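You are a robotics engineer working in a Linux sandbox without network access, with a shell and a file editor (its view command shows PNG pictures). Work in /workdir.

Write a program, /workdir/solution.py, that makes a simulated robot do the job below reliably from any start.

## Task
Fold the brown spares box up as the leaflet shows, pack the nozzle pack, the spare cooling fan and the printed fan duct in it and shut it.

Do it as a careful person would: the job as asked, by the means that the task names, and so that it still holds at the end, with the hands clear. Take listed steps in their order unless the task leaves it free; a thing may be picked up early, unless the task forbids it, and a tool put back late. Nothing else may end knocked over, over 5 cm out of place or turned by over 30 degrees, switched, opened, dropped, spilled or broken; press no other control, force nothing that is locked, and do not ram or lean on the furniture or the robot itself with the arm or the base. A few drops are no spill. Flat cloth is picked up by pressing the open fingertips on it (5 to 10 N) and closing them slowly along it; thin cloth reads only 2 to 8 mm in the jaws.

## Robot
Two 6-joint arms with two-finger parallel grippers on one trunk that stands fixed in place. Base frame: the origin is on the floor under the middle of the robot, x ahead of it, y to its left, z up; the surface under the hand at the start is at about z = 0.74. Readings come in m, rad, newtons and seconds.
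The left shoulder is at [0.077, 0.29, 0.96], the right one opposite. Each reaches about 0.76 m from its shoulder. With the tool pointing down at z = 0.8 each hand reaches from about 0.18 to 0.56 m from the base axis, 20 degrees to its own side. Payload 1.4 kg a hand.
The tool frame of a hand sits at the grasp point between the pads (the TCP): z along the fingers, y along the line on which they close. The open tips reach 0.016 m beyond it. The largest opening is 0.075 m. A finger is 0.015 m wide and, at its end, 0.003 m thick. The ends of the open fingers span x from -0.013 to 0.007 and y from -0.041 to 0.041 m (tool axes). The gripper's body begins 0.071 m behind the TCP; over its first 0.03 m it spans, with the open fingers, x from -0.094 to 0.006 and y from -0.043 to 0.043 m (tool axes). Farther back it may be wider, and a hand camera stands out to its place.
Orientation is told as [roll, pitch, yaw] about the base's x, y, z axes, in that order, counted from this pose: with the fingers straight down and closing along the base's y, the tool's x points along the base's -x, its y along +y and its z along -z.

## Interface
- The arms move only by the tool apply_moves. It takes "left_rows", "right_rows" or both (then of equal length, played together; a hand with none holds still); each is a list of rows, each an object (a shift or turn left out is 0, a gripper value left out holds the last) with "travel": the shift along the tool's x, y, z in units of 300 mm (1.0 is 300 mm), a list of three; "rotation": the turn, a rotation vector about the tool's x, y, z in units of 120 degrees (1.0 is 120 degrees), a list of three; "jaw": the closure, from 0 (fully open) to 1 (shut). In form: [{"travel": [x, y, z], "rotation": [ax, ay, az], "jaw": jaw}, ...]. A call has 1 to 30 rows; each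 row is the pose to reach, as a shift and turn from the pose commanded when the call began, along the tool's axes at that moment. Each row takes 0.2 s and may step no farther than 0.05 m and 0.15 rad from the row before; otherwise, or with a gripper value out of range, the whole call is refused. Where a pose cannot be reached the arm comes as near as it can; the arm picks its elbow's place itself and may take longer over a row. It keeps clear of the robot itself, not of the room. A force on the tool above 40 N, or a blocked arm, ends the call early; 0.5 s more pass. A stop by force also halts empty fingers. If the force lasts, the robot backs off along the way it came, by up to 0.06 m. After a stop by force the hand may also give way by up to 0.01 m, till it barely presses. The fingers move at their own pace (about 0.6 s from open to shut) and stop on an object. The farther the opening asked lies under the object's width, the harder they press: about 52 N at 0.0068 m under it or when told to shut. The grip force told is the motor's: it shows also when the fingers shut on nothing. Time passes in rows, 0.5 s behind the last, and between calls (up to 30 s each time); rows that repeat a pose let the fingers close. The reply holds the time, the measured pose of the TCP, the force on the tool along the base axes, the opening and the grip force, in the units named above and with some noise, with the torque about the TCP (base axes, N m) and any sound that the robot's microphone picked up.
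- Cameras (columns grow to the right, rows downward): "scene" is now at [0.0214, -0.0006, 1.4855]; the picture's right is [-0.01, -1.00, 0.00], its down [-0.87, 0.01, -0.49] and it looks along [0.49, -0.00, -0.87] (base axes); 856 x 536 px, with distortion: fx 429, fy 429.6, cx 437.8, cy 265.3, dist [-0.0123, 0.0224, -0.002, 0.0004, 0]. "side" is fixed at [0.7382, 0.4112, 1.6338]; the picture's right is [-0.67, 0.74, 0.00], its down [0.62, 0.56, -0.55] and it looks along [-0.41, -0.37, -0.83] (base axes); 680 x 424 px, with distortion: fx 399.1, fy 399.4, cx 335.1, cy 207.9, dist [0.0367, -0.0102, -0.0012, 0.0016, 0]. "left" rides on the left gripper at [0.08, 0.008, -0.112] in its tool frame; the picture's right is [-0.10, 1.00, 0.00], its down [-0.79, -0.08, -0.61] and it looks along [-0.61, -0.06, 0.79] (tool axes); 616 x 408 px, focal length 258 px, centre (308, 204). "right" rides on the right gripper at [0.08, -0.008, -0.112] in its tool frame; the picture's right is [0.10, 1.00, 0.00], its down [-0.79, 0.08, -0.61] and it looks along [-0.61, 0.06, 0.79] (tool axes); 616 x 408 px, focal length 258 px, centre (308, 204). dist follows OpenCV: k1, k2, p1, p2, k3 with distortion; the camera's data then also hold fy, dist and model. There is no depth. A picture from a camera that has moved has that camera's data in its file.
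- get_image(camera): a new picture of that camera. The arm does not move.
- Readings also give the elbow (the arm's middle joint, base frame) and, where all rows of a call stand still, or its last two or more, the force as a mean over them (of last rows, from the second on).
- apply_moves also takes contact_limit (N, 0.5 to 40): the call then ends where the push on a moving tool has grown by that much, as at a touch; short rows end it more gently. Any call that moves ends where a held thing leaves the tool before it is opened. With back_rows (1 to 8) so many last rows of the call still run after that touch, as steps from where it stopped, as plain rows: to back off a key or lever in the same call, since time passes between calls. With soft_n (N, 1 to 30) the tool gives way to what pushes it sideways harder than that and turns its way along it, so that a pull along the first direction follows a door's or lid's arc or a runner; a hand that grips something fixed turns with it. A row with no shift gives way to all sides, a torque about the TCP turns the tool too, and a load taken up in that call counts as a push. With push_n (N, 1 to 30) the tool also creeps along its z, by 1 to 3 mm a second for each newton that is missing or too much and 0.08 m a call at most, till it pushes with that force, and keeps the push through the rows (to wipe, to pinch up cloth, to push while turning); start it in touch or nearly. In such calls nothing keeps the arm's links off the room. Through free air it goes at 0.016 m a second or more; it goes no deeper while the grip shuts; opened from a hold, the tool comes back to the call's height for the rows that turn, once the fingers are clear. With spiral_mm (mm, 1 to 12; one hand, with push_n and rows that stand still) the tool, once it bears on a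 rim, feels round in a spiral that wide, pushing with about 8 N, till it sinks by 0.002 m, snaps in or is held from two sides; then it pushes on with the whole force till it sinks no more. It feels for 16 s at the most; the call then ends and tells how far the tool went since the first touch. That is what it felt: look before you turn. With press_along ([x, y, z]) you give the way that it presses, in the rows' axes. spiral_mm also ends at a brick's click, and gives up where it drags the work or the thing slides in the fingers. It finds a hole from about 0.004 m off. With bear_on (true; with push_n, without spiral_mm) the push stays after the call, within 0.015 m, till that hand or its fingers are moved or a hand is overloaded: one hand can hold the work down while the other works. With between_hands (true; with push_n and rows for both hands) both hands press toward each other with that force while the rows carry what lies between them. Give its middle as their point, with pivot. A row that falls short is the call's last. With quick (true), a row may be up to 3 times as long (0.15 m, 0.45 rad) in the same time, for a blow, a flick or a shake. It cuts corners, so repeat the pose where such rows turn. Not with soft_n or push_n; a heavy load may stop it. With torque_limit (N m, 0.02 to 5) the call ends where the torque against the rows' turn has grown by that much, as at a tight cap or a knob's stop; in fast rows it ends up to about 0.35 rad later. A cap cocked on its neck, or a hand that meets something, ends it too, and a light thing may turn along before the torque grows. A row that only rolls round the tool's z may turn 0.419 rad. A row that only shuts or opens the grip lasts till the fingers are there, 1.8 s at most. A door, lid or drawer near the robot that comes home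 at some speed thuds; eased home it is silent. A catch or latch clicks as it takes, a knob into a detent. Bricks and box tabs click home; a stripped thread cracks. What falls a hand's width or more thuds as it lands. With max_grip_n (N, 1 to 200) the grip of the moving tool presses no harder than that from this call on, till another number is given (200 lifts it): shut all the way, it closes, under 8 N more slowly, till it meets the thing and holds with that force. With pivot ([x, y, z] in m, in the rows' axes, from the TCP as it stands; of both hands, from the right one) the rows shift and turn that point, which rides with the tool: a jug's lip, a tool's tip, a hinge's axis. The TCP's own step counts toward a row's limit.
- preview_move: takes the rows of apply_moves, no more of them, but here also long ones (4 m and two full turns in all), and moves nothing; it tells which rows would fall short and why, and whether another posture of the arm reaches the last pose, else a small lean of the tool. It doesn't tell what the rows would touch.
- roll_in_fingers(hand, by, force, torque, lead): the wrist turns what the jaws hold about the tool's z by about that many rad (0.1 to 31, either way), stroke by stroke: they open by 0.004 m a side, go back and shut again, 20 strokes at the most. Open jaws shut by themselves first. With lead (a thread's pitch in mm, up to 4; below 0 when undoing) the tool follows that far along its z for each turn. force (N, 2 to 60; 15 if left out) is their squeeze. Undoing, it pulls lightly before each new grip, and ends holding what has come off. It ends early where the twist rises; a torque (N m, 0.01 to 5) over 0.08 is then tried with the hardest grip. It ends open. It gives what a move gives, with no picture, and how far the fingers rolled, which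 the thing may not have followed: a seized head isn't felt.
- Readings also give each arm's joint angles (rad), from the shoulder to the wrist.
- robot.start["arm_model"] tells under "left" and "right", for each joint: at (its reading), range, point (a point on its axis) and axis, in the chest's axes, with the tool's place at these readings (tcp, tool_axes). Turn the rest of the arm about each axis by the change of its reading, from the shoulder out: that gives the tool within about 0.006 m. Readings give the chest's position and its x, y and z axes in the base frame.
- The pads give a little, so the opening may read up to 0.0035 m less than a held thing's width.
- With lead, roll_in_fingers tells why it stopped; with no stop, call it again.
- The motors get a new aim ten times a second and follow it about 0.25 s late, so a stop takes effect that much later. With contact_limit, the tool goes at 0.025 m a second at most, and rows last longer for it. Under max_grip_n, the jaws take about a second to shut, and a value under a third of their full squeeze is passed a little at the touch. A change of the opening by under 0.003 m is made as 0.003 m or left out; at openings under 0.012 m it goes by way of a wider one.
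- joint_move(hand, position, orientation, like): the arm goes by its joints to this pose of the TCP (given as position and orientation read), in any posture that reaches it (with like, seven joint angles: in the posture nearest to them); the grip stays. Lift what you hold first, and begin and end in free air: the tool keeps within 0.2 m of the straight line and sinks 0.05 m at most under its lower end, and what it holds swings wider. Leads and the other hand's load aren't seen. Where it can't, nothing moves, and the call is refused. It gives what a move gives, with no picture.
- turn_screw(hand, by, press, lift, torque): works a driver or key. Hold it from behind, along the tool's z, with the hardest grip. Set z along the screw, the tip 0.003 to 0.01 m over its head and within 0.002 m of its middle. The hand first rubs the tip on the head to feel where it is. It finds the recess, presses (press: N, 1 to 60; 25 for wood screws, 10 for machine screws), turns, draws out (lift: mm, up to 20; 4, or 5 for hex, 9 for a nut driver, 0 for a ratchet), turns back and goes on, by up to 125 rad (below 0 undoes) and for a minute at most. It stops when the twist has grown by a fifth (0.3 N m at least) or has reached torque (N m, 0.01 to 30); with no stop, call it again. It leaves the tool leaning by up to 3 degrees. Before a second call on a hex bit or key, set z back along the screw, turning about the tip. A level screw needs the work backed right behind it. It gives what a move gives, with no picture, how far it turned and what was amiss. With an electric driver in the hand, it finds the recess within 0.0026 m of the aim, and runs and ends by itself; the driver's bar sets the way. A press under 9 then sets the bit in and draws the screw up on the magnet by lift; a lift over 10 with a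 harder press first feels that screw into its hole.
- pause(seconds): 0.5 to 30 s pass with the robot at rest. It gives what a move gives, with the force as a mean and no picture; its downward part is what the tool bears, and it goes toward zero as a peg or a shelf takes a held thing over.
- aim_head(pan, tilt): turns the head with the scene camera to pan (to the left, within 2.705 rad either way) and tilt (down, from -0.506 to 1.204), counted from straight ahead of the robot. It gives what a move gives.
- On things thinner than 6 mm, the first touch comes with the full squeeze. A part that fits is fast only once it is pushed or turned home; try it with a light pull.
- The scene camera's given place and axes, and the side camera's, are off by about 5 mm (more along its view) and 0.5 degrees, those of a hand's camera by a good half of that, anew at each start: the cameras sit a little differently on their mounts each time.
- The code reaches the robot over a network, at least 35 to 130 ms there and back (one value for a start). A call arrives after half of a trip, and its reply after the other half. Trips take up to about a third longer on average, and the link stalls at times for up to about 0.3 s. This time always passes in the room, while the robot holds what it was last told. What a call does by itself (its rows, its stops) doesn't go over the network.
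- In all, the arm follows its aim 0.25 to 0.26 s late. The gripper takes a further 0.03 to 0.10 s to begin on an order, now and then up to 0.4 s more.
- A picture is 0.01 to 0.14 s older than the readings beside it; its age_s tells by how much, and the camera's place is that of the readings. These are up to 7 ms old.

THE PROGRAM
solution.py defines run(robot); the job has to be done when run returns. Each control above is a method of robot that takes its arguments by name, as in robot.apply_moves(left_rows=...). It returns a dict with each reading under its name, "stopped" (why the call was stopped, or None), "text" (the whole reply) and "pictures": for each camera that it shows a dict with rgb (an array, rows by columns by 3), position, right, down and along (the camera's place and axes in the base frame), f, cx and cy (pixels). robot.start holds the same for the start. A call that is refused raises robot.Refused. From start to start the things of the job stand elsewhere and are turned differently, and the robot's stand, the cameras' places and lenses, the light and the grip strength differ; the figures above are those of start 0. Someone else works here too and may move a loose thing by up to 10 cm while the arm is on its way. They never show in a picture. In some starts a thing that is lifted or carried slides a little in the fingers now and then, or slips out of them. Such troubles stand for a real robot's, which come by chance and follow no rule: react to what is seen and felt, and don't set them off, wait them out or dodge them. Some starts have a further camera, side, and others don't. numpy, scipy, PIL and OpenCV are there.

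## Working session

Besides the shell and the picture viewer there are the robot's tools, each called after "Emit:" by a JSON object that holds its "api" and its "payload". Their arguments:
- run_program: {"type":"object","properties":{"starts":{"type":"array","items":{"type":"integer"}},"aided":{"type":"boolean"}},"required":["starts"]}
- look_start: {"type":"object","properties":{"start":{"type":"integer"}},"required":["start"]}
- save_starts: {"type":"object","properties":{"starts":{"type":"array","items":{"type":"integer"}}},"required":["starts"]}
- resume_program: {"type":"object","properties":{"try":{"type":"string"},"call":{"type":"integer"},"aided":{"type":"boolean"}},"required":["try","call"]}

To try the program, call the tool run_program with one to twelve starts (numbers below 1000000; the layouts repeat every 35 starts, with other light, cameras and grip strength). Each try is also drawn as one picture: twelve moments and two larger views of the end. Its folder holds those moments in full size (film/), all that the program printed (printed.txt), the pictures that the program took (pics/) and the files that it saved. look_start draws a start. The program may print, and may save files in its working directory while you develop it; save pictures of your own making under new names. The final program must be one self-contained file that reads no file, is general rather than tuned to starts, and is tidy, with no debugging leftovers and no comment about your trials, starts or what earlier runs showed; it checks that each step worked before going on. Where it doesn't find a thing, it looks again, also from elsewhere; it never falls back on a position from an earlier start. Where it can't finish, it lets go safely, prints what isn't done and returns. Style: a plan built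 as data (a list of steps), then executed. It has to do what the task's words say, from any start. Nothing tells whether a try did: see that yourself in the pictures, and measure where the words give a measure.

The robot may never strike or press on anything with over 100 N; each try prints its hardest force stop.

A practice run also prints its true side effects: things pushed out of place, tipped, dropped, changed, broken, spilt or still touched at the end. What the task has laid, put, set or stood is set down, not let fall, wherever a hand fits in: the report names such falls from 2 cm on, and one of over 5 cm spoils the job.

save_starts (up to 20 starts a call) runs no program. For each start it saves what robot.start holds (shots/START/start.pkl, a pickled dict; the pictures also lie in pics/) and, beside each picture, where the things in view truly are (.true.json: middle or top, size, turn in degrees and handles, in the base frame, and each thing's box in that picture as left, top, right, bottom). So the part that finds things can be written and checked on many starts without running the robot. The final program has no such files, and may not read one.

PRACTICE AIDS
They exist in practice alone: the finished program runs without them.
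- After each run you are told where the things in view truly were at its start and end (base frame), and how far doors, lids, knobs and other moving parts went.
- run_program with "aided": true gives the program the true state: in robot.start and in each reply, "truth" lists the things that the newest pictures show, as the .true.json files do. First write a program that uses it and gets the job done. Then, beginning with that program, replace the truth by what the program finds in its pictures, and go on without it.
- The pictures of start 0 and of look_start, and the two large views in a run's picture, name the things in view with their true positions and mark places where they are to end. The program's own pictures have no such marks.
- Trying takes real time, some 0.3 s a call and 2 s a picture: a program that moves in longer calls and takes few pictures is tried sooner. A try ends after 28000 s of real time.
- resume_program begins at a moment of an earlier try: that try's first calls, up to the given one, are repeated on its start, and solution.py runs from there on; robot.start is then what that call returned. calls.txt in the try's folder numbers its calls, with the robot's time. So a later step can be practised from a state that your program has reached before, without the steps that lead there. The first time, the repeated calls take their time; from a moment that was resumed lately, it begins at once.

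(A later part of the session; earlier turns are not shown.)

Emit:
{"api": "run_program", "payload": {"starts": [269,270,271,272,273,274,275,276,277,278,279,280]}}

```text
start 269: the program ran to its end; ended at 1633 s after 543 calls; force stops 1, the hardest at 40 N; side effects: none; picture: runs/117_start269/film.png
truly, at the start (base frame, m): brown spares box middle [0.508, 0.24, 0.741], turned -16.0 degrees; nozzle pack middle [0.499, -0.07, 0.758], turned 14.0 degrees; brown spares box inside top [0.508, 0.242, 0.743], turned -16.0 degrees; spare cooling fan middle [0.541, -0.235, 0.759], turned 14.0 degrees; printed fan duct middle [0.52, -0.152, 0.759], turned 14.0 degrees; brown spares box left front ear middle [0.375, 0.179, 0.741], turned to -0.0 degrees (shut 90.0, open 0.0); brown spares box left side middle [0.401, 0.27, 0.741], turned to -0.0 degrees (shut 90.0, open 0.0); brown spares box inner wall middle [0.467, 0.097, 0.741], turned to 0.0 degrees (shut 90.0, open 0.0); brown spares box wall top middle [0.475, 0.123, 0.741], turned to -0.0 degrees (shut 90.0, open 0.0); brown spares box front wall middle [0.482, 0.15, 0.741], turned to -0.0 degrees (shut 90.0, open 0.0); brown spares box left back ear middle [0.426, 0.36, 0.741], turned to 0.0 degrees (shut 90.0, open 0.0); brown spares box right front ear middle [0.589, 0.119, 0.741], turned to -0.0 degrees (shut 90.0, open 0.0); brown spares box back wall middle [0.533, 0.331, 0.741], turned to -0.0 degrees (shut 90.0, open 0.0); brown spares box right side middle [0.615, 0.21, 0.741], turned to -0.0 degrees (shut 90.0, open 0.0); spares order board middle [0.521, -0.157, 0.744], turned 14.0 degrees; brown spares box left lid wing middle [0.461, 0.446, 0.741], turned to 0.0 degrees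 (shut 90.0, open 0.0)
truly, at the end (base frame, m): brown spares box middle [0.447, 0.145, 0.741], turned 4.0 degrees; nozzle pack middle [0.446, 0.126, 0.752], turned 5.0 degrees; brown spares box inside top [0.447, 0.146, 0.743], turned 4.0 degrees; spare cooling fan middle [0.477, 0.177, 0.753], turned 95.0 degrees; printed fan duct middle [0.415, 0.184, 0.753], turned -174.0 degrees; brown spares box left back ear middle [0.383, 0.207, 0.766], turned to 89.8 degrees (shut 90.0, open 0.0); brown spares box back wall middle [0.442, 0.215, 0.766], turned to 87.6 degrees (shut 90.0, open 0.0); brown spares box right back ear middle [0.501, 0.214, 0.766], turned to 89.6 degrees (shut 90.0, open 0.0); brown spares box left lid wing middle [0.367, 0.144, 0.77], turned to 98.6 degrees (shut 90.0, open 0.0); brown spares box lid middle [0.446, 0.152, 0.788], turned to 94.7 degrees (shut 90.0, open 0.0); brown spares box left side middle [0.36, 0.139, 0.766], turned to 89.7 degrees (shut 90.0, open 0.0)
truly, parts that move: brown spares box left front ear turns from 90 (shut) to 0 (open) degrees: -0 at the start, -27.9 to 154.5 on the way, 89.6 at the end; brown spares box left side turns from 90 (shut) to 0 (open) degrees: -0 at the start, -0 to 148.4 on the way, 89.7 at the end; brown spares box inner wall turns from 90 (shut) to 0 (open) degrees: 0 at the start, 0 to 154.9 on the way, 89.5 at the end; brown spares box wall top turns from 90 (shut) to 0 (open) degrees: -0 at the start, -0 to 91.4 on the way, 89.6 at the end; brown spares box front wall turns from 90 (shut) to 0 (open) degrees: -0 at the start, -0.1 to 90.7 on the way, 89.4 at the end; brown spares box left back ear turns from 90 (shut) to 0 (open) degrees: 0 at the start, -28.4 to 154.3 on the way,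 89.8 at the end; brown spares box right front ear turns from 90 (shut) to 0 (open) degrees: -0 at the start, -14.8 to 154.1 on the way, 89.6 at the end; brown spares box back wall turns from 90 (shut) to 0 (open) degrees: -0 at the start, -0.7 to 90.6 on the way, 87.6 at the end
The box is folded, packed and shut.

start 270: the program ran to its end; ended at 1430 s after 499 calls; force stops 0; side effects: none; picture: runs/117_start270/film.png
truly, at the start (base frame, m): brown spares box middle [0.459, 0.149, 0.741], turned 28.0 degrees; nozzle pack middle [0.705, -0.222, 0.758], turned -93.0 degrees; brown spares box inside top [0.459, 0.15, 0.743], turned 28.0 degrees; spare cooling fan middle [0.535, -0.211, 0.759], turned -93.0 degrees; printed fan duct middle [0.62, -0.217, 0.759], turned -93.0 degrees; brown spares box left side middle [0.361, 0.097, 0.741], turned to 0.0 degrees (shut 90.0, open 0.0); brown spares box left back ear middle [0.318, 0.18, 0.741], turned to 0.0 degrees (shut 90.0, open 0.0); brown spares box left front ear middle [0.405, 0.013, 0.741], turned to -0.0 degrees (shut 90.0, open 0.0); brown spares box back wall middle [0.416, 0.232, 0.741], turned to -0.0 degrees (shut 90.0, open 0.0); brown spares box left lid wing middle [0.285, 0.266, 0.741], turned to 0.0 degrees (shut 90.0, open 0.0); brown spares box front wall middle [0.503, 0.065, 0.741], turned to -0.0 degrees (shut 90.0, open 0.0); brown spares box wall top middle [0.516, 0.041, 0.741], turned to -0.0 degrees (shut 90.0, open 0.0); brown spares box lid middle [0.375, 0.31, 0.741], turned to -0.0 degrees (shut 90.0, open 0.0); brown spares box inner wall middle [0.528, 0.016, 0.741], turned to -0.0 degrees (shut 90.0, open 0.0); brown spares box right side middle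 [0.558, 0.2, 0.741], turned to -0.0 degrees (shut 90.0, open 0.0); brown spares box right back ear middle [0.515, 0.283, 0.741], turned to 0.0 degrees (shut 90.0, open 0.0)
truly, at the end (base frame, m): brown spares box middle [0.398, 0.146, 0.741], turned 2.0 degrees; nozzle pack middle [0.4, 0.116, 0.752], turned 2.0 degrees; brown spares box inside top [0.397, 0.148, 0.743], turned 2.0 degrees; spare cooling fan middle [0.427, 0.171, 0.753], turned 2.0 degrees; printed fan duct middle [0.366, 0.179, 0.753], turned 0.0 degrees; brown spares box left back ear middle [0.336, 0.209, 0.766], turned to 89.5 degrees (shut 90.0, open 0.0); brown spares box back wall middle [0.395, 0.216, 0.766], turned to 87.6 degrees (shut 90.0, open 0.0); brown spares box right back ear middle [0.454, 0.214, 0.766], turned to 89.4 degrees (shut 90.0, open 0.0); brown spares box lid middle [0.397, 0.153, 0.787], turned to 95.3 degrees (shut 90.0, open 0.0); brown spares box left lid wing middle [0.318, 0.148, 0.769], turned to 98.2 degrees (shut 90.0, open 0.0); brown spares box left side middle [0.311, 0.142, 0.766], turned to 89.8 degrees (shut 90.0, open 0.0); brown spares box right lid wing middle [0.476, 0.154, 0.769], turned to 99.7 degrees (shut 90.0, open 0.0); brown spares box right side middle [0.484, 0.15, 0.766], turned to 89.8 degrees (shut 90.0, open 0.0)
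truly, parts that move: brown spares box left side turns from 90 (shut) to 0 (open) degrees: 0 at the start, 0 to 141.9 on the way, 89.8 at the end; brown spares box left back ear turns from 90 (shut) to 0 (open) degrees: 0 at the start, -16.7 to 154.1 on the way, 89.5 at the end; brown spares box left front ear turns from 90 (shut) to 0 (open) degrees: -0 at the start, -16.7 to 154.1 on the way, 89.6 at the end; brown spares box back wall turns from 90 (shut) to 0 (open) degrees: -0 at the start, -0.8 to 90.6 on the way, 87.6 at the end; brown spares box left lid wing turns from 90 (shut) to 0 (open) degrees: 0 at the start, 0 to 165.5 on the way, 98.2 at the end; brown spares box front wall turns from 90 (shut) to 0 (open) degrees: -0 at the start, -0.4 to 90.6 on the way, 89.4 at the end; brown spares box wall top turns from 90 (shut) to 0 (open) degrees: -0 at the start, -1.2 to 90.3 on the way, 88.4 at the end; brown spares box lid turns from 90 (shut) to 0 (open) degrees: -0 at the start, -0 to 95.3 on the way, 95.3 at the end
raise the near side: the box is not as it was thought to be
The box is folded, packed and shut.

start 271: the program ran to its end; ended at 1565 s after 527 calls; force stops 1, the hardest at 40 N; side effects: none; picture: runs/117_start271/film.png
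truly, at the start (base frame, m): brown spares box middle [0.466, 0.157, 0.741], turned 19.0 degrees; nozzle pack middle [0.549, -0.159, 0.758], turned -63.0 degrees; brown spares box inside top [0.465, 0.159, 0.743], turned 19.0 degrees; spare cooling fan middle [0.398, -0.236, 0.759], turned -63.0 degrees; printed fan duct middle [0.474, -0.198, 0.759], turned -63.0 degrees; brown spares box left side middle [0.36, 0.122, 0.741], turned to -0.0 degrees (shut 90.0, open 0.0); brown spares box left back ear middle [0.331, 0.21, 0.741], turned to 0.0 degrees (shut 90.0, open 0.0); spares order board middle [0.469, -0.2, 0.744], turned -63.0 degrees; brown spares box left front ear middle [0.391, 0.032, 0.741], turned to -0.0 degrees (shut 90.0, open 0.0); brown spares box left lid wing middle [0.311, 0.301, 0.741], turned to 0.0 degrees (shut 90.0, open 0.0); brown spares box back wall middle [0.436, 0.246, 0.741], turned to -0.0 degrees (shut 90.0, open 0.0); brown spares box front wall middle [0.496, 0.068, 0.741], turned to -0.0 degrees (shut 90.0, open 0.0); brown spares box wall top middle [0.505, 0.042, 0.741], turned to -0.0 degrees (shut 90.0, open 0.0); brown spares box lid middle [0.407, 0.33, 0.741], turned to 0.0 degrees (shut 90.0, open 0.0); brown spares box inner wall middle [0.513, 0.016, 0.741], turned to 0.0 degrees (shut 90.0, open 0.0); brown spares box right side middle [0.571, 0.193, 0.741], turned to -0.0 degrees (shut 90.0, open 0.0)
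truly, at the end (base frame, m): brown spares box middle [0.404, 0.142, 0.741], turned 0.0 degrees; nozzle pack middle [0.404, 0.107, 0.752], turned 0.0 degrees; brown spares box inside top [0.404, 0.144, 0.743], turned 0.0 degrees; spare cooling fan middle [0.438, 0.175, 0.753], turned -2.0 degrees; printed fan duct middle [0.373, 0.176, 0.753], turned 90.0 degrees; brown spares box left back ear middle [0.344, 0.207, 0.766], turned to 89.7 degrees (shut 90.0, open 0.0); brown spares box back wall middle [0.403, 0.212, 0.766], turned to 87.6 degrees (shut 90.0, open 0.0); brown spares box right back ear middle [0.463, 0.208, 0.766], turned to 89.5 degrees (shut 90.0, open 0.0); brown spares box lid middle [0.404, 0.149, 0.788], turned to 94.8 degrees (shut 90.0, open 0.0); spares order board middle [0.47, -0.2, 0.744], turned -63.0 degrees; brown spares box left lid wing middle [0.325, 0.146, 0.769], turned to 98.1 degrees (shut 90.0, open 0.0); brown spares box left side middle [0.317, 0.141, 0.766], turned to 89.7 degrees (shut 90.0, open 0.0); brown spares box right lid wing middle [0.482, 0.147, 0.77], turned to 100.9 degrees (shut 90.0, open 0.0)
truly, parts that move: brown spares box left side turns from 90 (shut) to 0 (open) degrees: -0 at the start, -0 to 146.7 on the way, 89.7 at the end; brown spares box left back ear turns from 90 (shut) to 0 (open) degrees: 0 at the start, -27.9 to 154.6 on the way, 89.7 at the end; brown spares box left front ear turns from 90 (shut) to 0 (open) degrees: -0 at the start, -27.9 to 152.6 on the way, 89.6 at the end; brown spares box left lid wing turns from 90 (shut) to 0 (open) degrees: 0 at the start, 0 to 165.2 on the way, 98.1 at the end; brown spares box back wall turns from 90 (shut) to 0 (open) degrees: -0 at the start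, -2.3 to 90.6 on the way, 87.6 at the end; brown spares box front wall turns from 90 (shut) to 0 (open) degrees: -0 at the start, -0.1 to 90.7 on the way, 89.4 at the end; brown spares box wall top turns from 90 (shut) to 0 (open) degrees: -0 at the start, -0.2 to 89.9 on the way, 87.9 at the end; brown spares box lid turns from 90 (shut) to 0 (open) degrees: 0 at the start, 0 to 94.9 on the way, 94.8 at the end
The box is folded, packed and shut.

start 272: the program ran to its end; ended at 1558 s after 534 calls; force stops 1, the hardest at 40 N; side effects: none; picture: runs/117_start272/film.png
truly, at the start (base frame, m): brown spares box middle [0.46, 0.197, 0.741], turned 7.0 degrees; nozzle pack middle [0.676, -0.128, 0.758], turned -105.0 degrees; brown spares box inside top [0.46, 0.199, 0.743], turned 7.0 degrees; spare cooling fan middle [0.511, -0.086, 0.759], turned -105.0 degrees; printed fan duct middle [0.593, -0.107, 0.759], turned -105.0 degrees; brown spares box left back ear middle [0.339, 0.277, 0.741], turned to 0.0 degrees (shut 90.0, open 0.0); brown spares box left side middle [0.35, 0.184, 0.741], turned to -0.0 degrees (shut 90.0, open 0.0); brown spares box back wall middle [0.449, 0.29, 0.741], turned to -0.0 degrees (shut 90.0, open 0.0); brown spares box left lid wing middle [0.339, 0.369, 0.741], turned to 0.0 degrees (shut 90.0, open 0.0); brown spares box left front ear middle [0.361, 0.09, 0.741], turned to -0.0 degrees (shut 90.0, open 0.0); brown spares box lid middle [0.439, 0.378, 0.741], turned to -0.0 degrees (shut 90.0, open 0.0); brown spares box front wall middle [0.471, 0.104, 0.741], turned to -0.0 degrees (shut 90.0, open 0.0); brown spares box wall top middle [0.475, 0.076, 0.741], turned to -0.0 degrees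 (shut 90.0, open 0.0); brown spares box right back ear middle [0.56, 0.303, 0.741], turned to 0.0 degrees (shut 90.0, open 0.0); brown spares box right side middle [0.571, 0.21, 0.741], turned to -0.0 degrees (shut 90.0, open 0.0); brown spares box inner wall middle [0.478, 0.049, 0.741], turned to 0.0 degrees (shut 90.0, open 0.0)
truly, at the end (base frame, m): brown spares box middle [0.404, 0.137, 0.741], turned 1.0 degrees; nozzle pack middle [0.405, 0.107, 0.752], turned 2.0 degrees; brown spares box inside top [0.404, 0.139, 0.743], turned 1.0 degrees; printed fan duct middle [0.374, 0.174, 0.753], turned -89.0 degrees; brown spares box left back ear middle [0.344, 0.201, 0.766], turned to 89.8 degrees (shut 90.0, open 0.0); brown spares box back wall middle [0.403, 0.207, 0.766], turned to 87.6 degrees (shut 90.0, open 0.0); brown spares box right back ear middle [0.462, 0.204, 0.766], turned to 89.7 degrees (shut 90.0, open 0.0); brown spares box lid middle [0.404, 0.144, 0.789], turned to 93.9 degrees (shut 90.0, open 0.0); brown spares box left lid wing middle [0.325, 0.14, 0.771], turned to 99.9 degrees (shut 90.0, open 0.0); brown spares box left side middle [0.318, 0.135, 0.766], turned to 89.8 degrees (shut 90.0, open 0.0); brown spares box right lid wing middle [0.483, 0.143, 0.771], turned to 100.0 degrees (shut 90.0, open 0.0)
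truly, parts that move: brown spares box left back ear turns from 90 (shut) to 0 (open) degrees: 0 at the start, -15.8 to 154.6 on the way, 89.8 at the end; brown spares box left side turns from 90 (shut) to 0 (open) degrees: -0 at the start, -0 to 142.1 on the way, 89.8 at the end; brown spares box back wall turns from 90 (shut) to 0 (open) degrees: -0 at the start, -1.5 to 90.6 on the way, 87.6 at the end; brown spares box left lid wing turns from 90 (shut) to 0 (open) degrees: 0 at the start, 0 to 168.4 on the way, 99.9 at the end; brown spares box left front ear turns from 90 (shut) to 0 (open) degrees: -0 at the start, -15.8 to 154.9 on the way, 89.6 at the end; brown spares box lid turns from 90 (shut) to 0 (open) degrees: -0 at the start, -0 to 94.1 on the way, 93.9 at the end; brown spares box front wall turns from 90 (shut) to 0 (open) degrees: -0 at the start, -0.3 to 92.4 on the way, 89.4 at the end; brown spares box wall top turns from 90 (shut) to 0 (open) degrees: -0 at the start, -0.2 to 90.8 on the way, 88.1 at the end
The box is folded, packed and shut.

start 273: the program ran to its end; ended at 1464 s after 510 calls; force stops 0; side effects: none; picture: runs/117_start273/film.png
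truly, at the start (base frame, m): brown spares box middle [0.435, 0.151, 0.741], turned 26.0 degrees; nozzle pack middle [0.376, -0.196, 0.758], turned 86.0 degrees; brown spares box inside top [0.434, 0.153, 0.743], turned 26.0 degrees; spare cooling fan middle [0.546, -0.207, 0.759], turned 86.0 degrees; printed fan duct middle [0.461, -0.201, 0.759], turned 86.0 degrees; brown spares box left side middle [0.335, 0.102, 0.741], turned to -0.0 degrees (shut 90.0, open 0.0); brown spares box left back ear middle [0.294, 0.186, 0.741], turned to 0.0 degrees (shut 90.0, open 0.0); spares order board middle [0.466, -0.202, 0.744], turned 86.0 degrees; brown spares box left front ear middle [0.376, 0.017, 0.741], turned to -0.0 degrees (shut 90.0, open 0.0); brown spares box left lid wing middle [0.263, 0.274, 0.741], turned to 0.0 degrees (shut 90.0, open 0.0); brown spares box back wall middle [0.394, 0.235, 0.741], turned to -0.0 degrees (shut 90.0, open 0.0); brown spares box front wall middle [0.476, 0.067, 0.741], turned to -0.0 degrees (shut 90.0, open 0.0); brown spares box wall top middle [0.488, 0.042, 0.741], turned to -0.0 degrees (shut 90.0, open 0.0); brown spares box inner wall middle [0.5, 0.017, 0.741], turned to 0.0 degrees (shut 90.0, open 0.0); brown spares box lid middle [0.355, 0.315, 0.741], turned to 0.0 degrees (shut 90.0, open 0.0); brown spares box right side middle [0.535, 0.2, 0.741], turned to -0.0 degrees (shut 90.0, open 0.0)
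truly, at the end (base frame, m): brown spares box middle [0.403, 0.135, 0.741], turned 5.0 degrees; nozzle pack middle [0.407, 0.113, 0.752], turned -178.0 degrees; brown spares box inside top [0.402, 0.137, 0.743], turned 5.0 degrees; spare cooling fan middle [0.433, 0.181, 0.753], turned -176.0 degrees; printed fan duct middle [0.369, 0.175, 0.753], turned -174.0 degrees; brown spares box back wall middle [0.397, 0.205, 0.766], turned to 87.6 degrees (shut 90.0, open 0.0); brown spares box left back ear middle [0.338, 0.196, 0.766], turned to 89.4 degrees (shut 90.0, open 0.0); brown spares box right back ear middle [0.456, 0.205, 0.766], turned to 89.4 degrees (shut 90.0, open 0.0); spares order board middle [0.466, -0.202, 0.744], turned 86.0 degrees; brown spares box lid middle [0.402, 0.142, 0.787], turned to 95.3 degrees (shut 90.0, open 0.0); brown spares box left lid wing middle [0.324, 0.134, 0.769], turned to 100.2 degrees (shut 90.0, open 0.0); brown spares box left side middle [0.316, 0.128, 0.766], turned to 89.8 degrees (shut 90.0, open 0.0); yellow towel middle [0.675, 0.639, 0.765], its own corners [[0.705, 0.739, 0.748], [0.605, 0.658, 0.741], [0.649, 0.518, 0.743], [0.724, 0.686, 0.755]], 20% lying open; brown spares box right lid wing middle [0.481, 0.146, 0.769], turned to 99.4 degrees (shut 90.0, open 0.0); brown spares box right side middle [0.489, 0.142, 0.766], turned to 89.8 degrees (shut 90.0, open 0.0)
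truly, parts that move: brown spares box left side turns from 90 (shut) to 0 (open) degrees: -0 at the start, -0 to 145.7 on the way, 89.8 at the end; brown spares box left back ear turns from 90 (shut) to 0 (open) degrees: 0 at the start, -22 to 154.1 on the way, 89.4 at the end; brown spares box left front ear turns from 90 (shut) to 0 (open) degrees: -0 at the start, -21.7 to 154.1 on the way, 89.6 at the end; brown spares box left lid wing turns from 90 (shut) to 0 (open) degrees: 0 at the start, 0 to 168.7 on the way, 100.2 at the end; brown spares box back wall turns from 90 (shut) to 0 (open) degrees: -0 at the start, -1.6 to 90.6 on the way, 87.6 at the end; brown spares box front wall turns from 90 (shut) to 0 (open) degrees: -0 at the start, -0.2 to 90.6 on the way, 89.4 at the end; brown spares box wall top turns from 90 (shut) to 0 (open) degrees: -0 at the start, -0.2 to 90 on the way, 88.2 at the end; brown spares box inner wall turns from 90 (shut) to 0 (open) degrees: 0 at the start, 0 to 154.6 on the way, 91.2 at the end
The box is folded, packed and shut.

start 274: the program ran to its end; ended at 1606 s after 536 calls; force stops 1, the hardest at 40 N; side effects: none; picture: runs/117_start274/film.png
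truly, at the start (base frame, m): brown spares box middle [0.464, 0.156, 0.741], turned -14.0 degrees; nozzle pack middle [0.598, -0.188, 0.758], turned -83.0 degrees; brown spares box inside top [0.465, 0.158, 0.743], turned -14.0 degrees; spare cooling fan middle [0.43, -0.209, 0.759], turned -83.0 degrees; printed fan duct middle [0.514, -0.198, 0.759], turned -83.0 degrees; brown spares box left front ear middle [0.333, 0.091, 0.741], turned to -0.0 degrees (shut 90.0, open 0.0); brown spares box left side middle [0.357, 0.183, 0.741], turned to -0.0 degrees (shut 90.0, open 0.0); brown spares box front wall middle [0.441, 0.065, 0.741], turned to -0.0 degrees (shut 90.0, open 0.0); brown spares box left back ear middle [0.38, 0.274, 0.741], turned to 0.0 degrees (shut 90.0, open 0.0); brown spares box wall top middle [0.434, 0.038, 0.741], turned to -0.0 degrees (shut 90.0, open 0.0); brown spares box inner wall middle [0.428, 0.011, 0.741], turned to -0.0 degrees (shut 90.0, open 0.0); brown spares box back wall middle [0.487, 0.247, 0.741], turned to -0.0 degrees (shut 90.0, open 0.0); brown spares box left lid wing middle [0.413, 0.36, 0.741], turned to 0.0 degrees (shut 90.0, open 0.0); brown spares box right front ear middle [0.549, 0.037, 0.741], turned to -0.0 degrees (shut 90.0, open 0.0); brown spares box right side middle [0.572, 0.129, 0.741], turned to -0.0 degrees (shut 90.0, open 0.0); brown spares box lid middle [0.509, 0.333, 0.741], turned to 0.0 degrees (shut 90.0, open 0.0)
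truly, at the end (base frame, m): brown spares box middle [0.395, 0.145, 0.741], turned 1.0 degrees; nozzle pack middle [0.395, 0.117, 0.752], turned -1.0 degrees; brown spares box inside top [0.395, 0.147, 0.743], turned 1.0 degrees; spare cooling fan middle [0.428, 0.18, 0.753], turned 0.0 degrees; printed fan duct middle [0.366, 0.181, 0.753], turned -88.0 degrees; brown spares box left back ear middle [0.335, 0.21, 0.766], turned to 89.8 degrees (shut 90.0, open 0.0); brown spares box back wall middle [0.394, 0.215, 0.766], turned to 87.7 degrees (shut 90.0, open 0.0); brown spares box right back ear middle [0.453, 0.212, 0.766], turned to 89.6 degrees (shut 90.0, open 0.0); brown spares box lid middle [0.395, 0.152, 0.787], turned to 95.3 degrees (shut 90.0, open 0.0); brown spares box left lid wing middle [0.316, 0.149, 0.769], turned to 99.2 degrees (shut 90.0, open 0.0); brown spares box left side middle [0.309, 0.144, 0.766], turned to 89.8 degrees (shut 90.0, open 0.0); spares order board middle [0.509, -0.199, 0.744], turned -83.0 degrees; brown spares box right lid wing middle [0.474, 0.151, 0.769], turned to 99.1 degrees (shut 90.0, open 0.0); brown spares box right side middle [0.482, 0.146, 0.766], turned to 89.8 degrees (shut 90.0, open 0.0)
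truly, parts that move: brown spares box left front ear turns from 90 (shut) to 0 (open) degrees: -0 at the start, -16.1 to 154.2 on the way, 89.6 at the end; brown spares box left side turns from 90 (shut) to 0 (open) degrees: -0 at the start, -0 to 141.8 on the way, 89.8 at the end; brown spares box front wall turns from 90 (shut) to 0 (open) degrees: -0 at the start, -0.2 to 90.7 on the way, 89.4 at the end; brown spares box left back ear turns from 90 (shut) to 0 (open) degrees: 0 at the start, -16.2 to 154.8 on the way, 89.8 at the end; brown spares box wall top turns from 90 (shut) to 0 (open) degrees: -0 at the start, -0 to 90.2 on the way, 87 at the end; brown spares box inner wall turns from 90 (shut) to 0 (open) degrees: -0 at the start, -0 to 154.6 on the way, 92.6 at the end; brown spares box back wall turns from 90 (shut) to 0 (open) degrees: -0 at the start, -0.9 to 90.6 on the way, 87.7 at the end; brown spares box left lid wing turns from 90 (shut) to 0 (open) degrees: 0 at the start, 0 to 167.1 on the way, 99.2 at the end
The box is folded, packed and shut.

start 275: the program ran to its end; ended at 1436 s after 490 calls; force stops 0; side effects: none; picture: runs/117_start275/film.png
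truly, at the start (base frame, m): brown spares box middle [0.406, 0.064, 0.741], turned -8.0 degrees; nozzle pack middle [0.528, -0.223, 0.758], turned -38.0 degrees; brown spares box inside top [0.406, 0.066, 0.743], turned -8.0 degrees; spare cooling fan middle [0.424, -0.357, 0.759], turned -38.0 degrees; printed fan duct middle [0.476, -0.29, 0.759], turned -38.0 degrees; brown spares box left side middle [0.295, 0.08, 0.741], turned to -0.0 degrees (shut 90.0, open 0.0); brown spares box left front ear middle [0.283, -0.014, 0.741], turned to -0.0 degrees (shut 90.0, open 0.0); brown spares box left back ear middle [0.308, 0.172, 0.741], turned to 0.0 degrees (shut 90.0, open 0.0); brown spares box front wall middle [0.393, -0.029, 0.741], turned to -0.0 degrees (shut 90.0, open 0.0); spares order board middle [0.473, -0.294, 0.744], turned -38.0 degrees; brown spares box wall top middle [0.389, -0.056, 0.741], turned to -0.0 degrees (shut 90.0, open 0.0); brown spares box inner wall middle [0.385, -0.083, 0.741], turned to 0.0 degrees (shut 90.0, open 0.0); brown spares box back wall middle [0.418, 0.157, 0.741], turned to -0.0 degrees (shut 90.0, open 0.0); brown spares box left lid wing middle [0.332, 0.262, 0.741], turned to 0.0 degrees (shut 90.0, open 0.0); brown spares box right side middle [0.516, 0.049, 0.741], turned to -0.0 degrees (shut 90.0, open 0.0); brown spares box right front ear middle [0.503, -0.045, 0.741], turned to -0.0 degrees (shut 90.0, open 0.0)
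truly, at the end (base frame, m): brown spares box middle [0.413, 0.142, 0.741], turned 4.0 degrees; nozzle pack middle [0.414, 0.112, 0.752], turned 3.0 degrees; brown spares box inside top [0.412, 0.143, 0.743], turned 4.0 degrees; spare cooling fan middle [0.445, 0.181, 0.753], turned 93.0 degrees; printed fan duct middle [0.381, 0.178, 0.753], turned 93.0 degrees; spares order board middle [0.473, -0.294, 0.744], turned -38.0 degrees; brown spares box left back ear middle [0.349, 0.203, 0.766], turned to 89.5 degrees (shut 90.0, open 0.0); brown spares box back wall middle [0.408, 0.211, 0.766], turned to 87.6 degrees (shut 90.0, open 0.0); brown spares box right back ear middle [0.467, 0.211, 0.766], turned to 89.5 degrees (shut 90.0, open 0.0); brown spares box lid middle [0.412, 0.149, 0.788], turned to 94.4 degrees (shut 90.0, open 0.0); brown spares box left lid wing middle [0.333, 0.141, 0.77], turned to 98.3 degrees (shut 90.0, open 0.0); yellow towel middle [0.675, 0.589, 0.765], its own corners [[0.705, 0.689, 0.748], [0.605, 0.608, 0.741], [0.649, 0.468, 0.743], [0.724, 0.636, 0.755]], 20% lying open; brown spares box left side middle [0.326, 0.136, 0.766], turned to 89.7 degrees (shut 90.0, open 0.0); brown spares box right lid wing middle [0.491, 0.151, 0.77], turned to 98.5 degrees (shut 90.0, open 0.0); brown spares box right side middle [0.499, 0.147, 0.766], turned to 90.1 degrees (shut 90.0, open 0.0)
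truly, parts that move: brown spares box left side turns from 90 (shut) to 0 (open) degrees: -0 at the start, -0 to 148.4 on the way, 89.7 at the end; brown spares box left front ear turns from 90 (shut) to 0 (open) degrees: -0 at the start, -27.8 to 153.9 on the way, 89.6 at the end; brown spares box left back ear turns from 90 (shut) to 0 (open) degrees: 0 at the start, -28.3 to 154.6 on the way, 89.5 at the end; brown spares box front wall turns from 90 (shut) to 0 (open) degrees: -0 at the start, -0.1 to 90.9 on the way, 89.4 at the end; brown spares box wall top turns from 90 (shut) to 0 (open) degrees: -0 at the start, -0 to 91.6 on the way, 89.9 at the end; brown spares box inner wall turns from 90 (shut) to 0 (open) degrees: 0 at the start, 0 to 154.9 on the way, 89.3 at the end; brown spares box back wall turns from 90 (shut) to 0 (open) degrees: -0 at the start, -1.1 to 90.6 on the way, 87.6 at the end; brown spares box left lid wing turns from 90 (shut) to 0 (open) degrees: 0 at the start, 0 to 166 on the way, 98.3 at the end
The box is folded, packed and shut.

start 276: the program ran to its end; ended at 1395 s after 492 calls; force stops 0; side effects: none; picture: runs/117_start276/film.png
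truly, at the start (base frame, m): brown spares box middle [0.395, 0.177, 0.741], turned 17.0 degrees; nozzle pack middle [0.395, -0.153, 0.758], turned 105.0 degrees; brown spares box inside top [0.395, 0.179, 0.743], turned 17.0 degrees; spare cooling fan middle [0.559, -0.11, 0.759], turned 105.0 degrees; printed fan duct middle [0.477, -0.132, 0.759], turned 105.0 degrees; brown spares box left side middle [0.289, 0.145, 0.741], turned to 0.0 degrees (shut 90.0, open 0.0); brown spares box left back ear middle [0.262, 0.234, 0.741], turned to 0.0 degrees (shut 90.0, open 0.0); brown spares box left front ear middle [0.317, 0.054, 0.741], turned to -0.0 degrees (shut 90.0, open 0.0); brown spares box back wall middle [0.368, 0.267, 0.741], turned to -0.0 degrees (shut 90.0, open 0.0); brown spares box front wall middle [0.422, 0.088, 0.741], turned to -0.0 degrees (shut 90.0, open 0.0); brown spares box left lid wing middle [0.245, 0.325, 0.741], turned to 0.0 degrees (shut 90.0, open 0.0); brown spares box wall top middle [0.431, 0.061, 0.741], turned to -0.0 degrees (shut 90.0, open 0.0); brown spares box inner wall middle [0.439, 0.035, 0.741], turned to -0.0 degrees (shut 90.0, open 0.0); brown spares box lid middle [0.342, 0.352, 0.741], turned to 0.0 degrees (shut 90.0, open 0.0); brown spares box right side middle [0.501, 0.21, 0.741], turned to -0.0 degrees (shut 90.0, open 0.0); brown spares box right back ear middle [0.474, 0.299, 0.741], turned to 0.0 degrees (shut 90.0, open 0.0)
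truly, at the end (base frame, m): brown spares box middle [0.397, 0.15, 0.741], turned 0.0 degrees; nozzle pack middle [0.399, 0.126, 0.752], turned -180.0 degrees; brown spares box inside top [0.397, 0.151, 0.743], turned 0.0 degrees; spare cooling fan middle [0.433, 0.173, 0.753], turned 179.0 degrees; printed fan duct middle [0.367, 0.181, 0.753], turned -180.0 degrees; brown spares box left back ear middle [0.338, 0.215, 0.766], turned to 89.4 degrees (shut 90.0, open 0.0); brown spares box back wall middle [0.397, 0.22, 0.766], turned to 87.7 degrees (shut 90.0, open 0.0); brown spares box right back ear middle [0.456, 0.216, 0.766], turned to 89.4 degrees (shut 90.0, open 0.0); brown spares box lid middle [0.397, 0.157, 0.787], turned to 95.3 degrees (shut 90.0, open 0.0); brown spares box left lid wing middle [0.318, 0.154, 0.769], turned to 98.8 degrees (shut 90.0, open 0.0); brown spares box left side middle [0.311, 0.149, 0.766], turned to 89.8 degrees (shut 90.0, open 0.0); brown spares box right lid wing middle [0.476, 0.155, 0.769], turned to 99.4 degrees (shut 90.0, open 0.0)
truly, parts that move: brown spares box left side turns from 90 (shut) to 0 (open) degrees: 0 at the start, 0 to 141.6 on the way, 89.8 at the end; brown spares box left back ear turns from 90 (shut) to 0 (open) degrees: 0 at the start, -13.8 to 154.3 on the way, 89.4 at the end; brown spares box left front ear turns from 90 (shut) to 0 (open) degrees: -0 at the start, -13.8 to 154.4 on the way, 89.6 at the end; brown spares box back wall turns from 90 (shut) to 0 (open) degrees: -0 at the start, -1.8 to 90.6 on the way, 87.7 at the end; brown spares box front wall turns from 90 (shut) to 0 (open) degrees: -0 at the start, -0.1 to 90.6 on the way, 89.4 at the end; brown spares box left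 lid wing turns from 90 (shut) to 0 (open) degrees: 0 at the start, 0 to 166.2 on the way, 98.8 at the end; brown spares box wall top turns from 90 (shut) to 0 (open) degrees: -0 at the start, -0.2 to 90.4 on the way, 88.4 at the end; brown spares box inner wall turns from 90 (shut) to 0 (open) degrees: -0 at the start, -0 to 154.8 on the way, 90.8 at the end
The box is folded, packed and shut.

start 277: the program ran to its end; ended at 1437 s after 484 calls; force stops 0; side effects: none; picture: runs/117_start277/film.png
truly, at the start (base frame, m): brown spares box middle [0.419, 0.044, 0.741], turned -4.0 degrees; nozzle pack middle [0.453, -0.388, 0.758], turned -169.0 degrees; brown spares box inside top [0.419, 0.046, 0.743], turned -4.0 degrees; spare cooling fan middle [0.422, -0.221, 0.759], turned -169.0 degrees; printed fan duct middle [0.438, -0.305, 0.759], turned -169.0 degrees; brown spares box left side middle [0.309, 0.053, 0.741], turned to -0.0 degrees (shut 90.0, open 0.0); brown spares box left front ear middle [0.301, -0.042, 0.741], turned to -0.0 degrees (shut 90.0, open 0.0); brown spares box left back ear middle [0.316, 0.146, 0.741], turned to 0.0 degrees (shut 90.0, open 0.0); brown spares box front wall middle [0.412, -0.049, 0.741], turned to -0.0 degrees (shut 90.0, open 0.0); brown spares box wall top middle [0.41, -0.077, 0.741], turned to -0.0 degrees (shut 90.0, open 0.0); brown spares box back wall middle [0.427, 0.138, 0.741], turned to -0.0 degrees (shut 90.0, open 0.0); brown spares box inner wall middle [0.408, -0.105, 0.741], turned to 0.0 degrees (shut 90.0, open 0.0); brown spares box left lid wing middle [0.334, 0.237, 0.741], turned to 0.0 degrees (shut 90.0, open 0.0); spares order board middle [0.437, -0.3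, 0.744], turned -169.0 degrees; brown spares box lid middle [0.434, 0.226, 0.741], turned to -0.0 degrees (shut 90.0, open 0.0); brown spares box right side middle [0.53, 0.035, 0.741], turned to -0.0 degrees (shut 90.0, open 0.0)
truly, at the end (base frame, m): brown spares box middle [0.401, 0.147, 0.741], turned 2.0 degrees; nozzle pack middle [0.401, 0.118, 0.752], turned 0.0 degrees; brown spares box inside top [0.401, 0.148, 0.743], turned 2.0 degrees; spare cooling fan middle [0.434, 0.184, 0.753], turned -90.0 degrees; printed fan duct middle [0.371, 0.183, 0.753], turned -87.0 degrees; spares order board middle [0.438, -0.3, 0.744], turned -169.0 degrees; brown spares box left back ear middle [0.34, 0.211, 0.766], turned to 89.4 degrees (shut 90.0, open 0.0); brown spares box back wall middle [0.399, 0.217, 0.766], turned to 87.6 degrees (shut 90.0, open 0.0); brown spares box right back ear middle [0.458, 0.214, 0.766], turned to 89.4 degrees (shut 90.0, open 0.0); brown spares box lid middle [0.401, 0.154, 0.787], turned to 95.3 degrees (shut 90.0, open 0.0); brown spares box left lid wing middle [0.322, 0.149, 0.769], turned to 100.7 degrees (shut 90.0, open 0.0); brown spares box left side middle [0.314, 0.144, 0.766], turned to 89.8 degrees (shut 90.0, open 0.0); yellow towel middle [0.675, 0.589, 0.765], its own corners [[0.705, 0.689, 0.748], [0.605, 0.608, 0.741], [0.649, 0.468, 0.743], [0.724, 0.636, 0.755]], 20% lying open; brown spares box right lid wing middle [0.48, 0.154, 0.769], turned to 99.6 degrees (shut 90.0, open 0.0); brown spares box right side middle [0.488, 0.149, 0.766], turned to 89.8 degrees (shut 90.0, open 0.0)
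truly, parts that move: brown spares box left side turns from 90 (shut) to 0 (open) degrees: -0 at the start, -0 to 143.4 on the way, 89.8 at the end; brown spares box left front ear turns from 90 (shut) to 0 (open) degrees: -0 at the start, -15.9 to 154.3 on the way, 89.6 at the end; brown spares box left back ear turns from 90 (shut) to 0 (open) degrees: 0 at the start, -16.2 to 154.2 on the way, 89.4 at the end; brown spares box front wall turns from 90 (shut) to 0 (open) degrees: -0 at the start, -0.1 to 90.6 on the way, 89.4 at the end; brown spares box wall top turns from 90 (shut) to 0 (open) degrees: -0 at the start, -0.1 to 88.6 on the way, 86.9 at the end; brown spares box back wall turns from 90 (shut) to 0 (open) degrees: -0 at the start, -0.7 to 90.6 on the way, 87.6 at the end; brown spares box inner wall turns from 90 (shut) to 0 (open) degrees: 0 at the start, 0 to 154.7 on the way, 92.3 at the end; brown spares box left lid wing turns from 90 (shut) to 0 (open) degrees: 0 at the start, 0 to 169.4 on the way, 100.7 at the end
The box is folded, packed and shut.

start 278: the program ran to its end; ended at 1557 s after 548 calls; force stops 1, the hardest at 40 N; side effects: none; picture: runs/117_start278/film.png
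truly, at the start (base frame, m): brown spares box middle [0.479, 0.245, 0.741], turned 24.0 degrees; nozzle pack middle [0.578, -0.065, 0.758], turned -28.0 degrees; brown spares box inside top [0.478, 0.246, 0.743], turned 24.0 degrees; spare cooling fan middle [0.498, -0.215, 0.759], turned -28.0 degrees; printed fan duct middle [0.538, -0.14, 0.759], turned -28.0 degrees; brown spares box left side middle [0.377, 0.2, 0.741], turned to -0.0 degrees (shut 90.0, open 0.0); brown spares box left back ear middle [0.34, 0.286, 0.741], turned to 0.0 degrees (shut 90.0, open 0.0); brown spares box left front ear middle [0.415, 0.113, 0.741], turned to -0.0 degrees (shut 90.0, open 0.0); brown spares box back wall middle [0.442, 0.331, 0.741], turned to -0.0 degrees (shut 90.0, open 0.0); brown spares box left lid wing middle [0.313, 0.374, 0.741], turned to 0.0 degrees (shut 90.0, open 0.0); brown spares box front wall middle [0.517, 0.159, 0.741], turned to -0.0 degrees (shut 90.0, open 0.0); brown spares box lid middle [0.406, 0.412, 0.741], turned to 0.0 degrees (shut 90.0, open 0.0); brown spares box wall top middle [0.528, 0.133, 0.741], turned to -0.0 degrees (shut 90.0, open 0.0); brown spares box inner wall middle [0.539, 0.108, 0.741], turned to 0.0 degrees (shut 90.0, open 0.0); brown spares box right side middle [0.581, 0.289, 0.741], turned to -0.0 degrees (shut 90.0, open 0.0); brown spares box right back ear middle [0.544, 0.375, 0.741], turned to 0.0 degrees (shut 90.0, open 0.0)
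truly, at the end (base frame, m): brown spares box middle [0.403, 0.141, 0.741], turned 0.0 degrees; nozzle pack middle [0.404, 0.11, 0.752], turned 0.0 degrees; brown spares box inside top [0.403, 0.143, 0.743], turned 0.0 degrees; spare cooling fan middle [0.433, 0.185, 0.753], turned 86.0 degrees; printed fan duct middle [0.374, 0.18, 0.753], turned 90.0 degrees; brown spares box left back ear middle [0.344, 0.207, 0.766], turned to 89.7 degrees (shut 90.0, open 0.0); brown spares box back wall middle [0.403, 0.211, 0.766], turned to 87.6 degrees (shut 90.0, open 0.0); brown spares box right back ear middle [0.462, 0.207, 0.766], turned to 89.5 degrees (shut 90.0, open 0.0); brown spares box lid middle [0.403, 0.148, 0.789], turned to 93.9 degrees (shut 90.0, open 0.0); brown spares box left lid wing middle [0.324, 0.145, 0.771], turned to 98.8 degrees (shut 90.0, open 0.0); brown spares box left side middle [0.317, 0.141, 0.766], turned to 89.8 degrees (shut 90.0, open 0.0); brown spares box right lid wing middle [0.482, 0.145, 0.771], turned to 100.5 degrees (shut 90.0, open 0.0)
truly, parts that move: brown spares box left side turns from 90 (shut) to 0 (open) degrees: -0 at the start, -0 to 140.8 on the way, 89.8 at the end; brown spares box left back ear turns from 90 (shut) to 0 (open) degrees: 0 at the start, -12.7 to 155 on the way, 89.7 at the end; brown spares box left front ear turns from 90 (shut) to 0 (open) degrees: -0 at the start, -12.7 to 154.3 on the way, 89.6 at the end; brown spares box back wall turns from 90 (shut) to 0 (open) degrees: -0 at the start, -0.6 to 90.6 on the way, 87.6 at the end; brown spares box left lid wing turns from 90 (shut) to 0 (open) degrees: 0 at the start, 0 to 166.4 on the way, 98.8 at the end; brown spares box front wall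 turns from 90 (shut) to 0 (open) degrees: -0 at the start, -0.1 to 91.3 on the way, 89.4 at the end; brown spares box lid turns from 90 (shut) to 0 (open) degrees: 0 at the start, 0 to 94.1 on the way, 93.9 at the end; brown spares box wall top turns from 90 (shut) to 0 (open) degrees: -0 at the start, -0 to 90.4 on the way, 88.6 at the end
roll the front wall over till its tabs click: stopped in row 9 (right hand): the held thing left the tool; the commanded pose is now the measured one
The box is folded, packed and shut.

start 279: the program ran to its end; ended at 1422 s after 472 calls; force stops 0; side effects: none; picture: runs/117_start279/film.png
truly, at the start (base frame, m): brown spares box middle [0.385, 0.283, 0.741], turned -163.0 degrees; nozzle pack middle [0.536, -0.095, 0.758], turned -86.0 degrees; brown spares box inside top [0.386, 0.281, 0.743], turned -163.0 degrees; spare cooling fan middle [0.367, -0.106, 0.759], turned -86.0 degrees; printed fan duct middle [0.452, -0.101, 0.759], turned -86.0 degrees; brown spares box right back ear middle [0.307, 0.161, 0.741], turned to 0.0 degrees (shut 90.0, open 0.0); brown spares box right side middle [0.279, 0.25, 0.741], turned to 0.0 degrees (shut 90.0, open 0.0); brown spares box right lid wing middle [0.344, 0.076, 0.741], turned to 0.0 degrees (shut 90.0, open 0.0); brown spares box back wall middle [0.413, 0.193, 0.741], turned to -0.0 degrees (shut 90.0, open 0.0); brown spares box right front ear middle [0.251, 0.341, 0.741], turned to -0.0 degrees (shut 90.0, open 0.0); brown spares box lid middle [0.439, 0.108, 0.741], turned to -0.0 degrees (shut 90.0, open 0.0); brown spares box front wall middle [0.358, 0.372, 0.741], turned to -0.0 degrees (shut 90.0, open 0.0); brown spares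 box wall top middle [0.35, 0.399, 0.741], turned to -0.0 degrees (shut 90.0, open 0.0); brown spares box inner wall middle [0.342, 0.425, 0.741], turned to -0.0 degrees (shut 90.0, open 0.0); brown spares box left back ear middle [0.519, 0.226, 0.741], turned to 0.0 degrees (shut 90.0, open 0.0); brown spares box left side middle [0.492, 0.315, 0.741], turned to -0.0 degrees (shut 90.0, open 0.0)
truly, at the end (base frame, m): brown spares box middle [0.406, 0.141, 0.741], turned 0.0 degrees; nozzle pack middle [0.406, 0.109, 0.752], turned -2.0 degrees; brown spares box inside top [0.406, 0.143, 0.743], turned 0.0 degrees; spare cooling fan middle [0.44, 0.172, 0.753], turned -91.0 degrees; printed fan duct middle [0.374, 0.18, 0.753], turned -89.0 degrees; brown spares box left back ear middle [0.347, 0.207, 0.766], turned to 89.4 degrees (shut 90.0, open 0.0); brown spares box back wall middle [0.406, 0.211, 0.766], turned to 87.7 degrees (shut 90.0, open 0.0); brown spares box right back ear middle [0.465, 0.207, 0.766], turned to 89.4 degrees (shut 90.0, open 0.0); brown spares box lid middle [0.406, 0.148, 0.787], turned to 95.3 degrees (shut 90.0, open 0.0); brown spares box left lid wing middle [0.328, 0.146, 0.769], turned to 100.8 degrees (shut 90.0, open 0.0); brown spares box left side middle [0.32, 0.141, 0.766], turned to 89.8 degrees (shut 90.0, open 0.0); brown spares box right lid wing middle [0.485, 0.146, 0.769], turned to 100.3 degrees (shut 90.0, open 0.0)
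truly, parts that move: brown spares box right back ear turns from 90 (shut) to 0 (open) degrees: 0 at the start, -17.1 to 154.1 on the way, 89.4 at the end; brown spares box right side turns from 90 (shut) to 0 (open) degrees: 0 at the start, 0 to 142.2 on the way, 89.8 at the end; brown spares box right lid wing turns from 90 (shut) to 0 (open) degrees: 0 at the start, 0 to 168.4 on the way, 100.3 at the end; brown spares box back wall turns from 90 (shut) to 0 (open) degrees: -0 at the start, -0.6 to 90.6 on the way, 87.7 at the end; brown spares box right front ear turns from 90 (shut) to 0 (open) degrees: -0 at the start, -17.1 to 153.9 on the way, 89.6 at the end; brown spares box lid turns from 90 (shut) to 0 (open) degrees: -0 at the start, -0 to 95.3 on the way, 95.3 at the end; brown spares box front wall turns from 90 (shut) to 0 (open) degrees: -0 at the start, -0.2 to 90.8 on the way, 89.4 at the end; brown spares box wall top turns from 90 (shut) to 0 (open) degrees: -0 at the start, -0.1 to 90.8 on the way, 88.9 at the end
The box is folded, packed and shut.

start 280: the program ran to its end; ended at 1458 s after 526 calls; force stops 1, the hardest at 40 N; side effects: none; picture: runs/117_start280/film.png
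truly, at the start (base frame, m): brown spares box middle [0.389, 0.134, 0.741], turned -5.0 degrees; nozzle pack middle [0.34, -0.228, 0.758], turned 111.0 degrees; brown spares box inside top [0.389, 0.136, 0.743], turned -5.0 degrees; spare cooling fan middle [0.499, -0.167, 0.759], turned 111.0 degrees; printed fan duct middle [0.42, -0.198, 0.759], turned 111.0 degrees; brown spares box left side middle [0.278, 0.144, 0.741], turned to -0.0 degrees (shut 90.0, open 0.0); spares order board middle [0.424, -0.196, 0.744], turned 111.0 degrees; brown spares box left front ear middle [0.27, 0.049, 0.741], turned to -0.0 degrees (shut 90.0, open 0.0); brown spares box front wall middle [0.381, 0.041, 0.741], turned to -0.0 degrees (shut 90.0, open 0.0); brown spares box left back ear middle [0.286, 0.237, 0.741], turned to 0.0 degrees (shut 90.0, open 0.0); brown spares box wall top middle [0.379, 0.013, 0.741], turned to -0.0 degrees (shut 90.0, open 0.0); brown spares box back wall middle [0.397, 0.228, 0.741], turned to -0.0 degrees (shut 90.0, open 0.0); brown spares box inner wall middle [0.376, -0.014, 0.741], turned to 0.0 degrees (shut 90.0, open 0.0); brown spares box right side middle [0.5, 0.125, 0.741], turned to -0.0 degrees (shut 90.0, open 0.0); brown spares box right front ear middle [0.491, 0.03, 0.741], turned to -0.0 degrees (shut 90.0, open 0.0); brown spares box left lid wing middle [0.305, 0.327, 0.741], turned to 0.0 degrees (shut 90.0, open 0.0)
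truly, at the end (base frame, m): brown spares box middle [0.387, 0.14, 0.741], turned -1.0 degrees; nozzle pack middle [0.387, 0.116, 0.752], turned 179.0 degrees; brown spares box inside top [0.387, 0.141, 0.743], turned -1.0 degrees; spare cooling fan middle [0.417, 0.183, 0.753], turned 178.0 degrees; printed fan duct middle [0.357, 0.174, 0.753], turned 178.0 degrees; brown spares box left back ear middle [0.329, 0.206, 0.766], turned to 89.4 degrees (shut 90.0, open 0.0); brown spares box back wall middle [0.388, 0.21, 0.766], turned to 87.6 degrees (shut 90.0, open 0.0); brown spares box right back ear middle [0.447, 0.205, 0.766], turned to 89.4 degrees (shut 90.0, open 0.0); yellow towel middle [0.625, 0.639, 0.765], its own corners [[0.655, 0.739, 0.748], [0.555, 0.658, 0.741], [0.599, 0.518, 0.743], [0.674, 0.686, 0.755]], 20% lying open; spares order board middle [0.425, -0.196, 0.744], turned 111.0 degrees; brown spares box lid middle [0.387, 0.147, 0.787], turned to 95.2 degrees (shut 90.0, open 0.0); brown spares box left lid wing middle [0.308, 0.146, 0.769], turned to 98.3 degrees (shut 90.0, open 0.0); brown spares box left side middle [0.3, 0.141, 0.766], turned to 89.8 degrees (shut 90.0, open 0.0); brown spares box right lid wing middle [0.466, 0.144, 0.769], turned to 100.5 degrees (shut 90.0, open 0.0); brown spares box right side middle [0.474, 0.139, 0.766], turned to 89.8 degrees (shut 90.0, open 0.0)
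truly, parts that move: brown spares box left side turns from 90 (shut) to 0 (open) degrees: -0 at the start, -0 to 143.6 on the way, 89.8 at the end; brown spares box left front ear turns from 90 (shut) to 0 (open) degrees: -0 at the start, -16.3 to 154.2 on the way, 89.6 at the end; brown spares box front wall turns from 90 (shut) to 0 (open) degrees: -0 at the start, -0.3 to 90.9 on the way, 89.4 at the end; brown spares box left back ear turns from 90 (shut) to 0 (open) degrees: 0 at the start, -16.7 to 154.3 on the way, 89.4 at the end; brown spares box wall top turns from 90 (shut) to 0 (open) degrees: -0 at the start, -0.2 to 90.5 on the way, 88.6 at the end; brown spares box back wall turns from 90 (shut) to 0 (open) degrees: -0 at the start, -1.5 to 90.6 on the way, 87.6 at the end; brown spares box inner wall turns from 90 (shut) to 0 (open) degrees: 0 at the start, 0 to 154.9 on the way, 90.6 at the end; brown spares box right side turns from 90 (shut) to 0 (open) degrees: -0 at the start, -0 to 146.8 on the way, 89.8 at the end
The box is folded, packed and shut.
```

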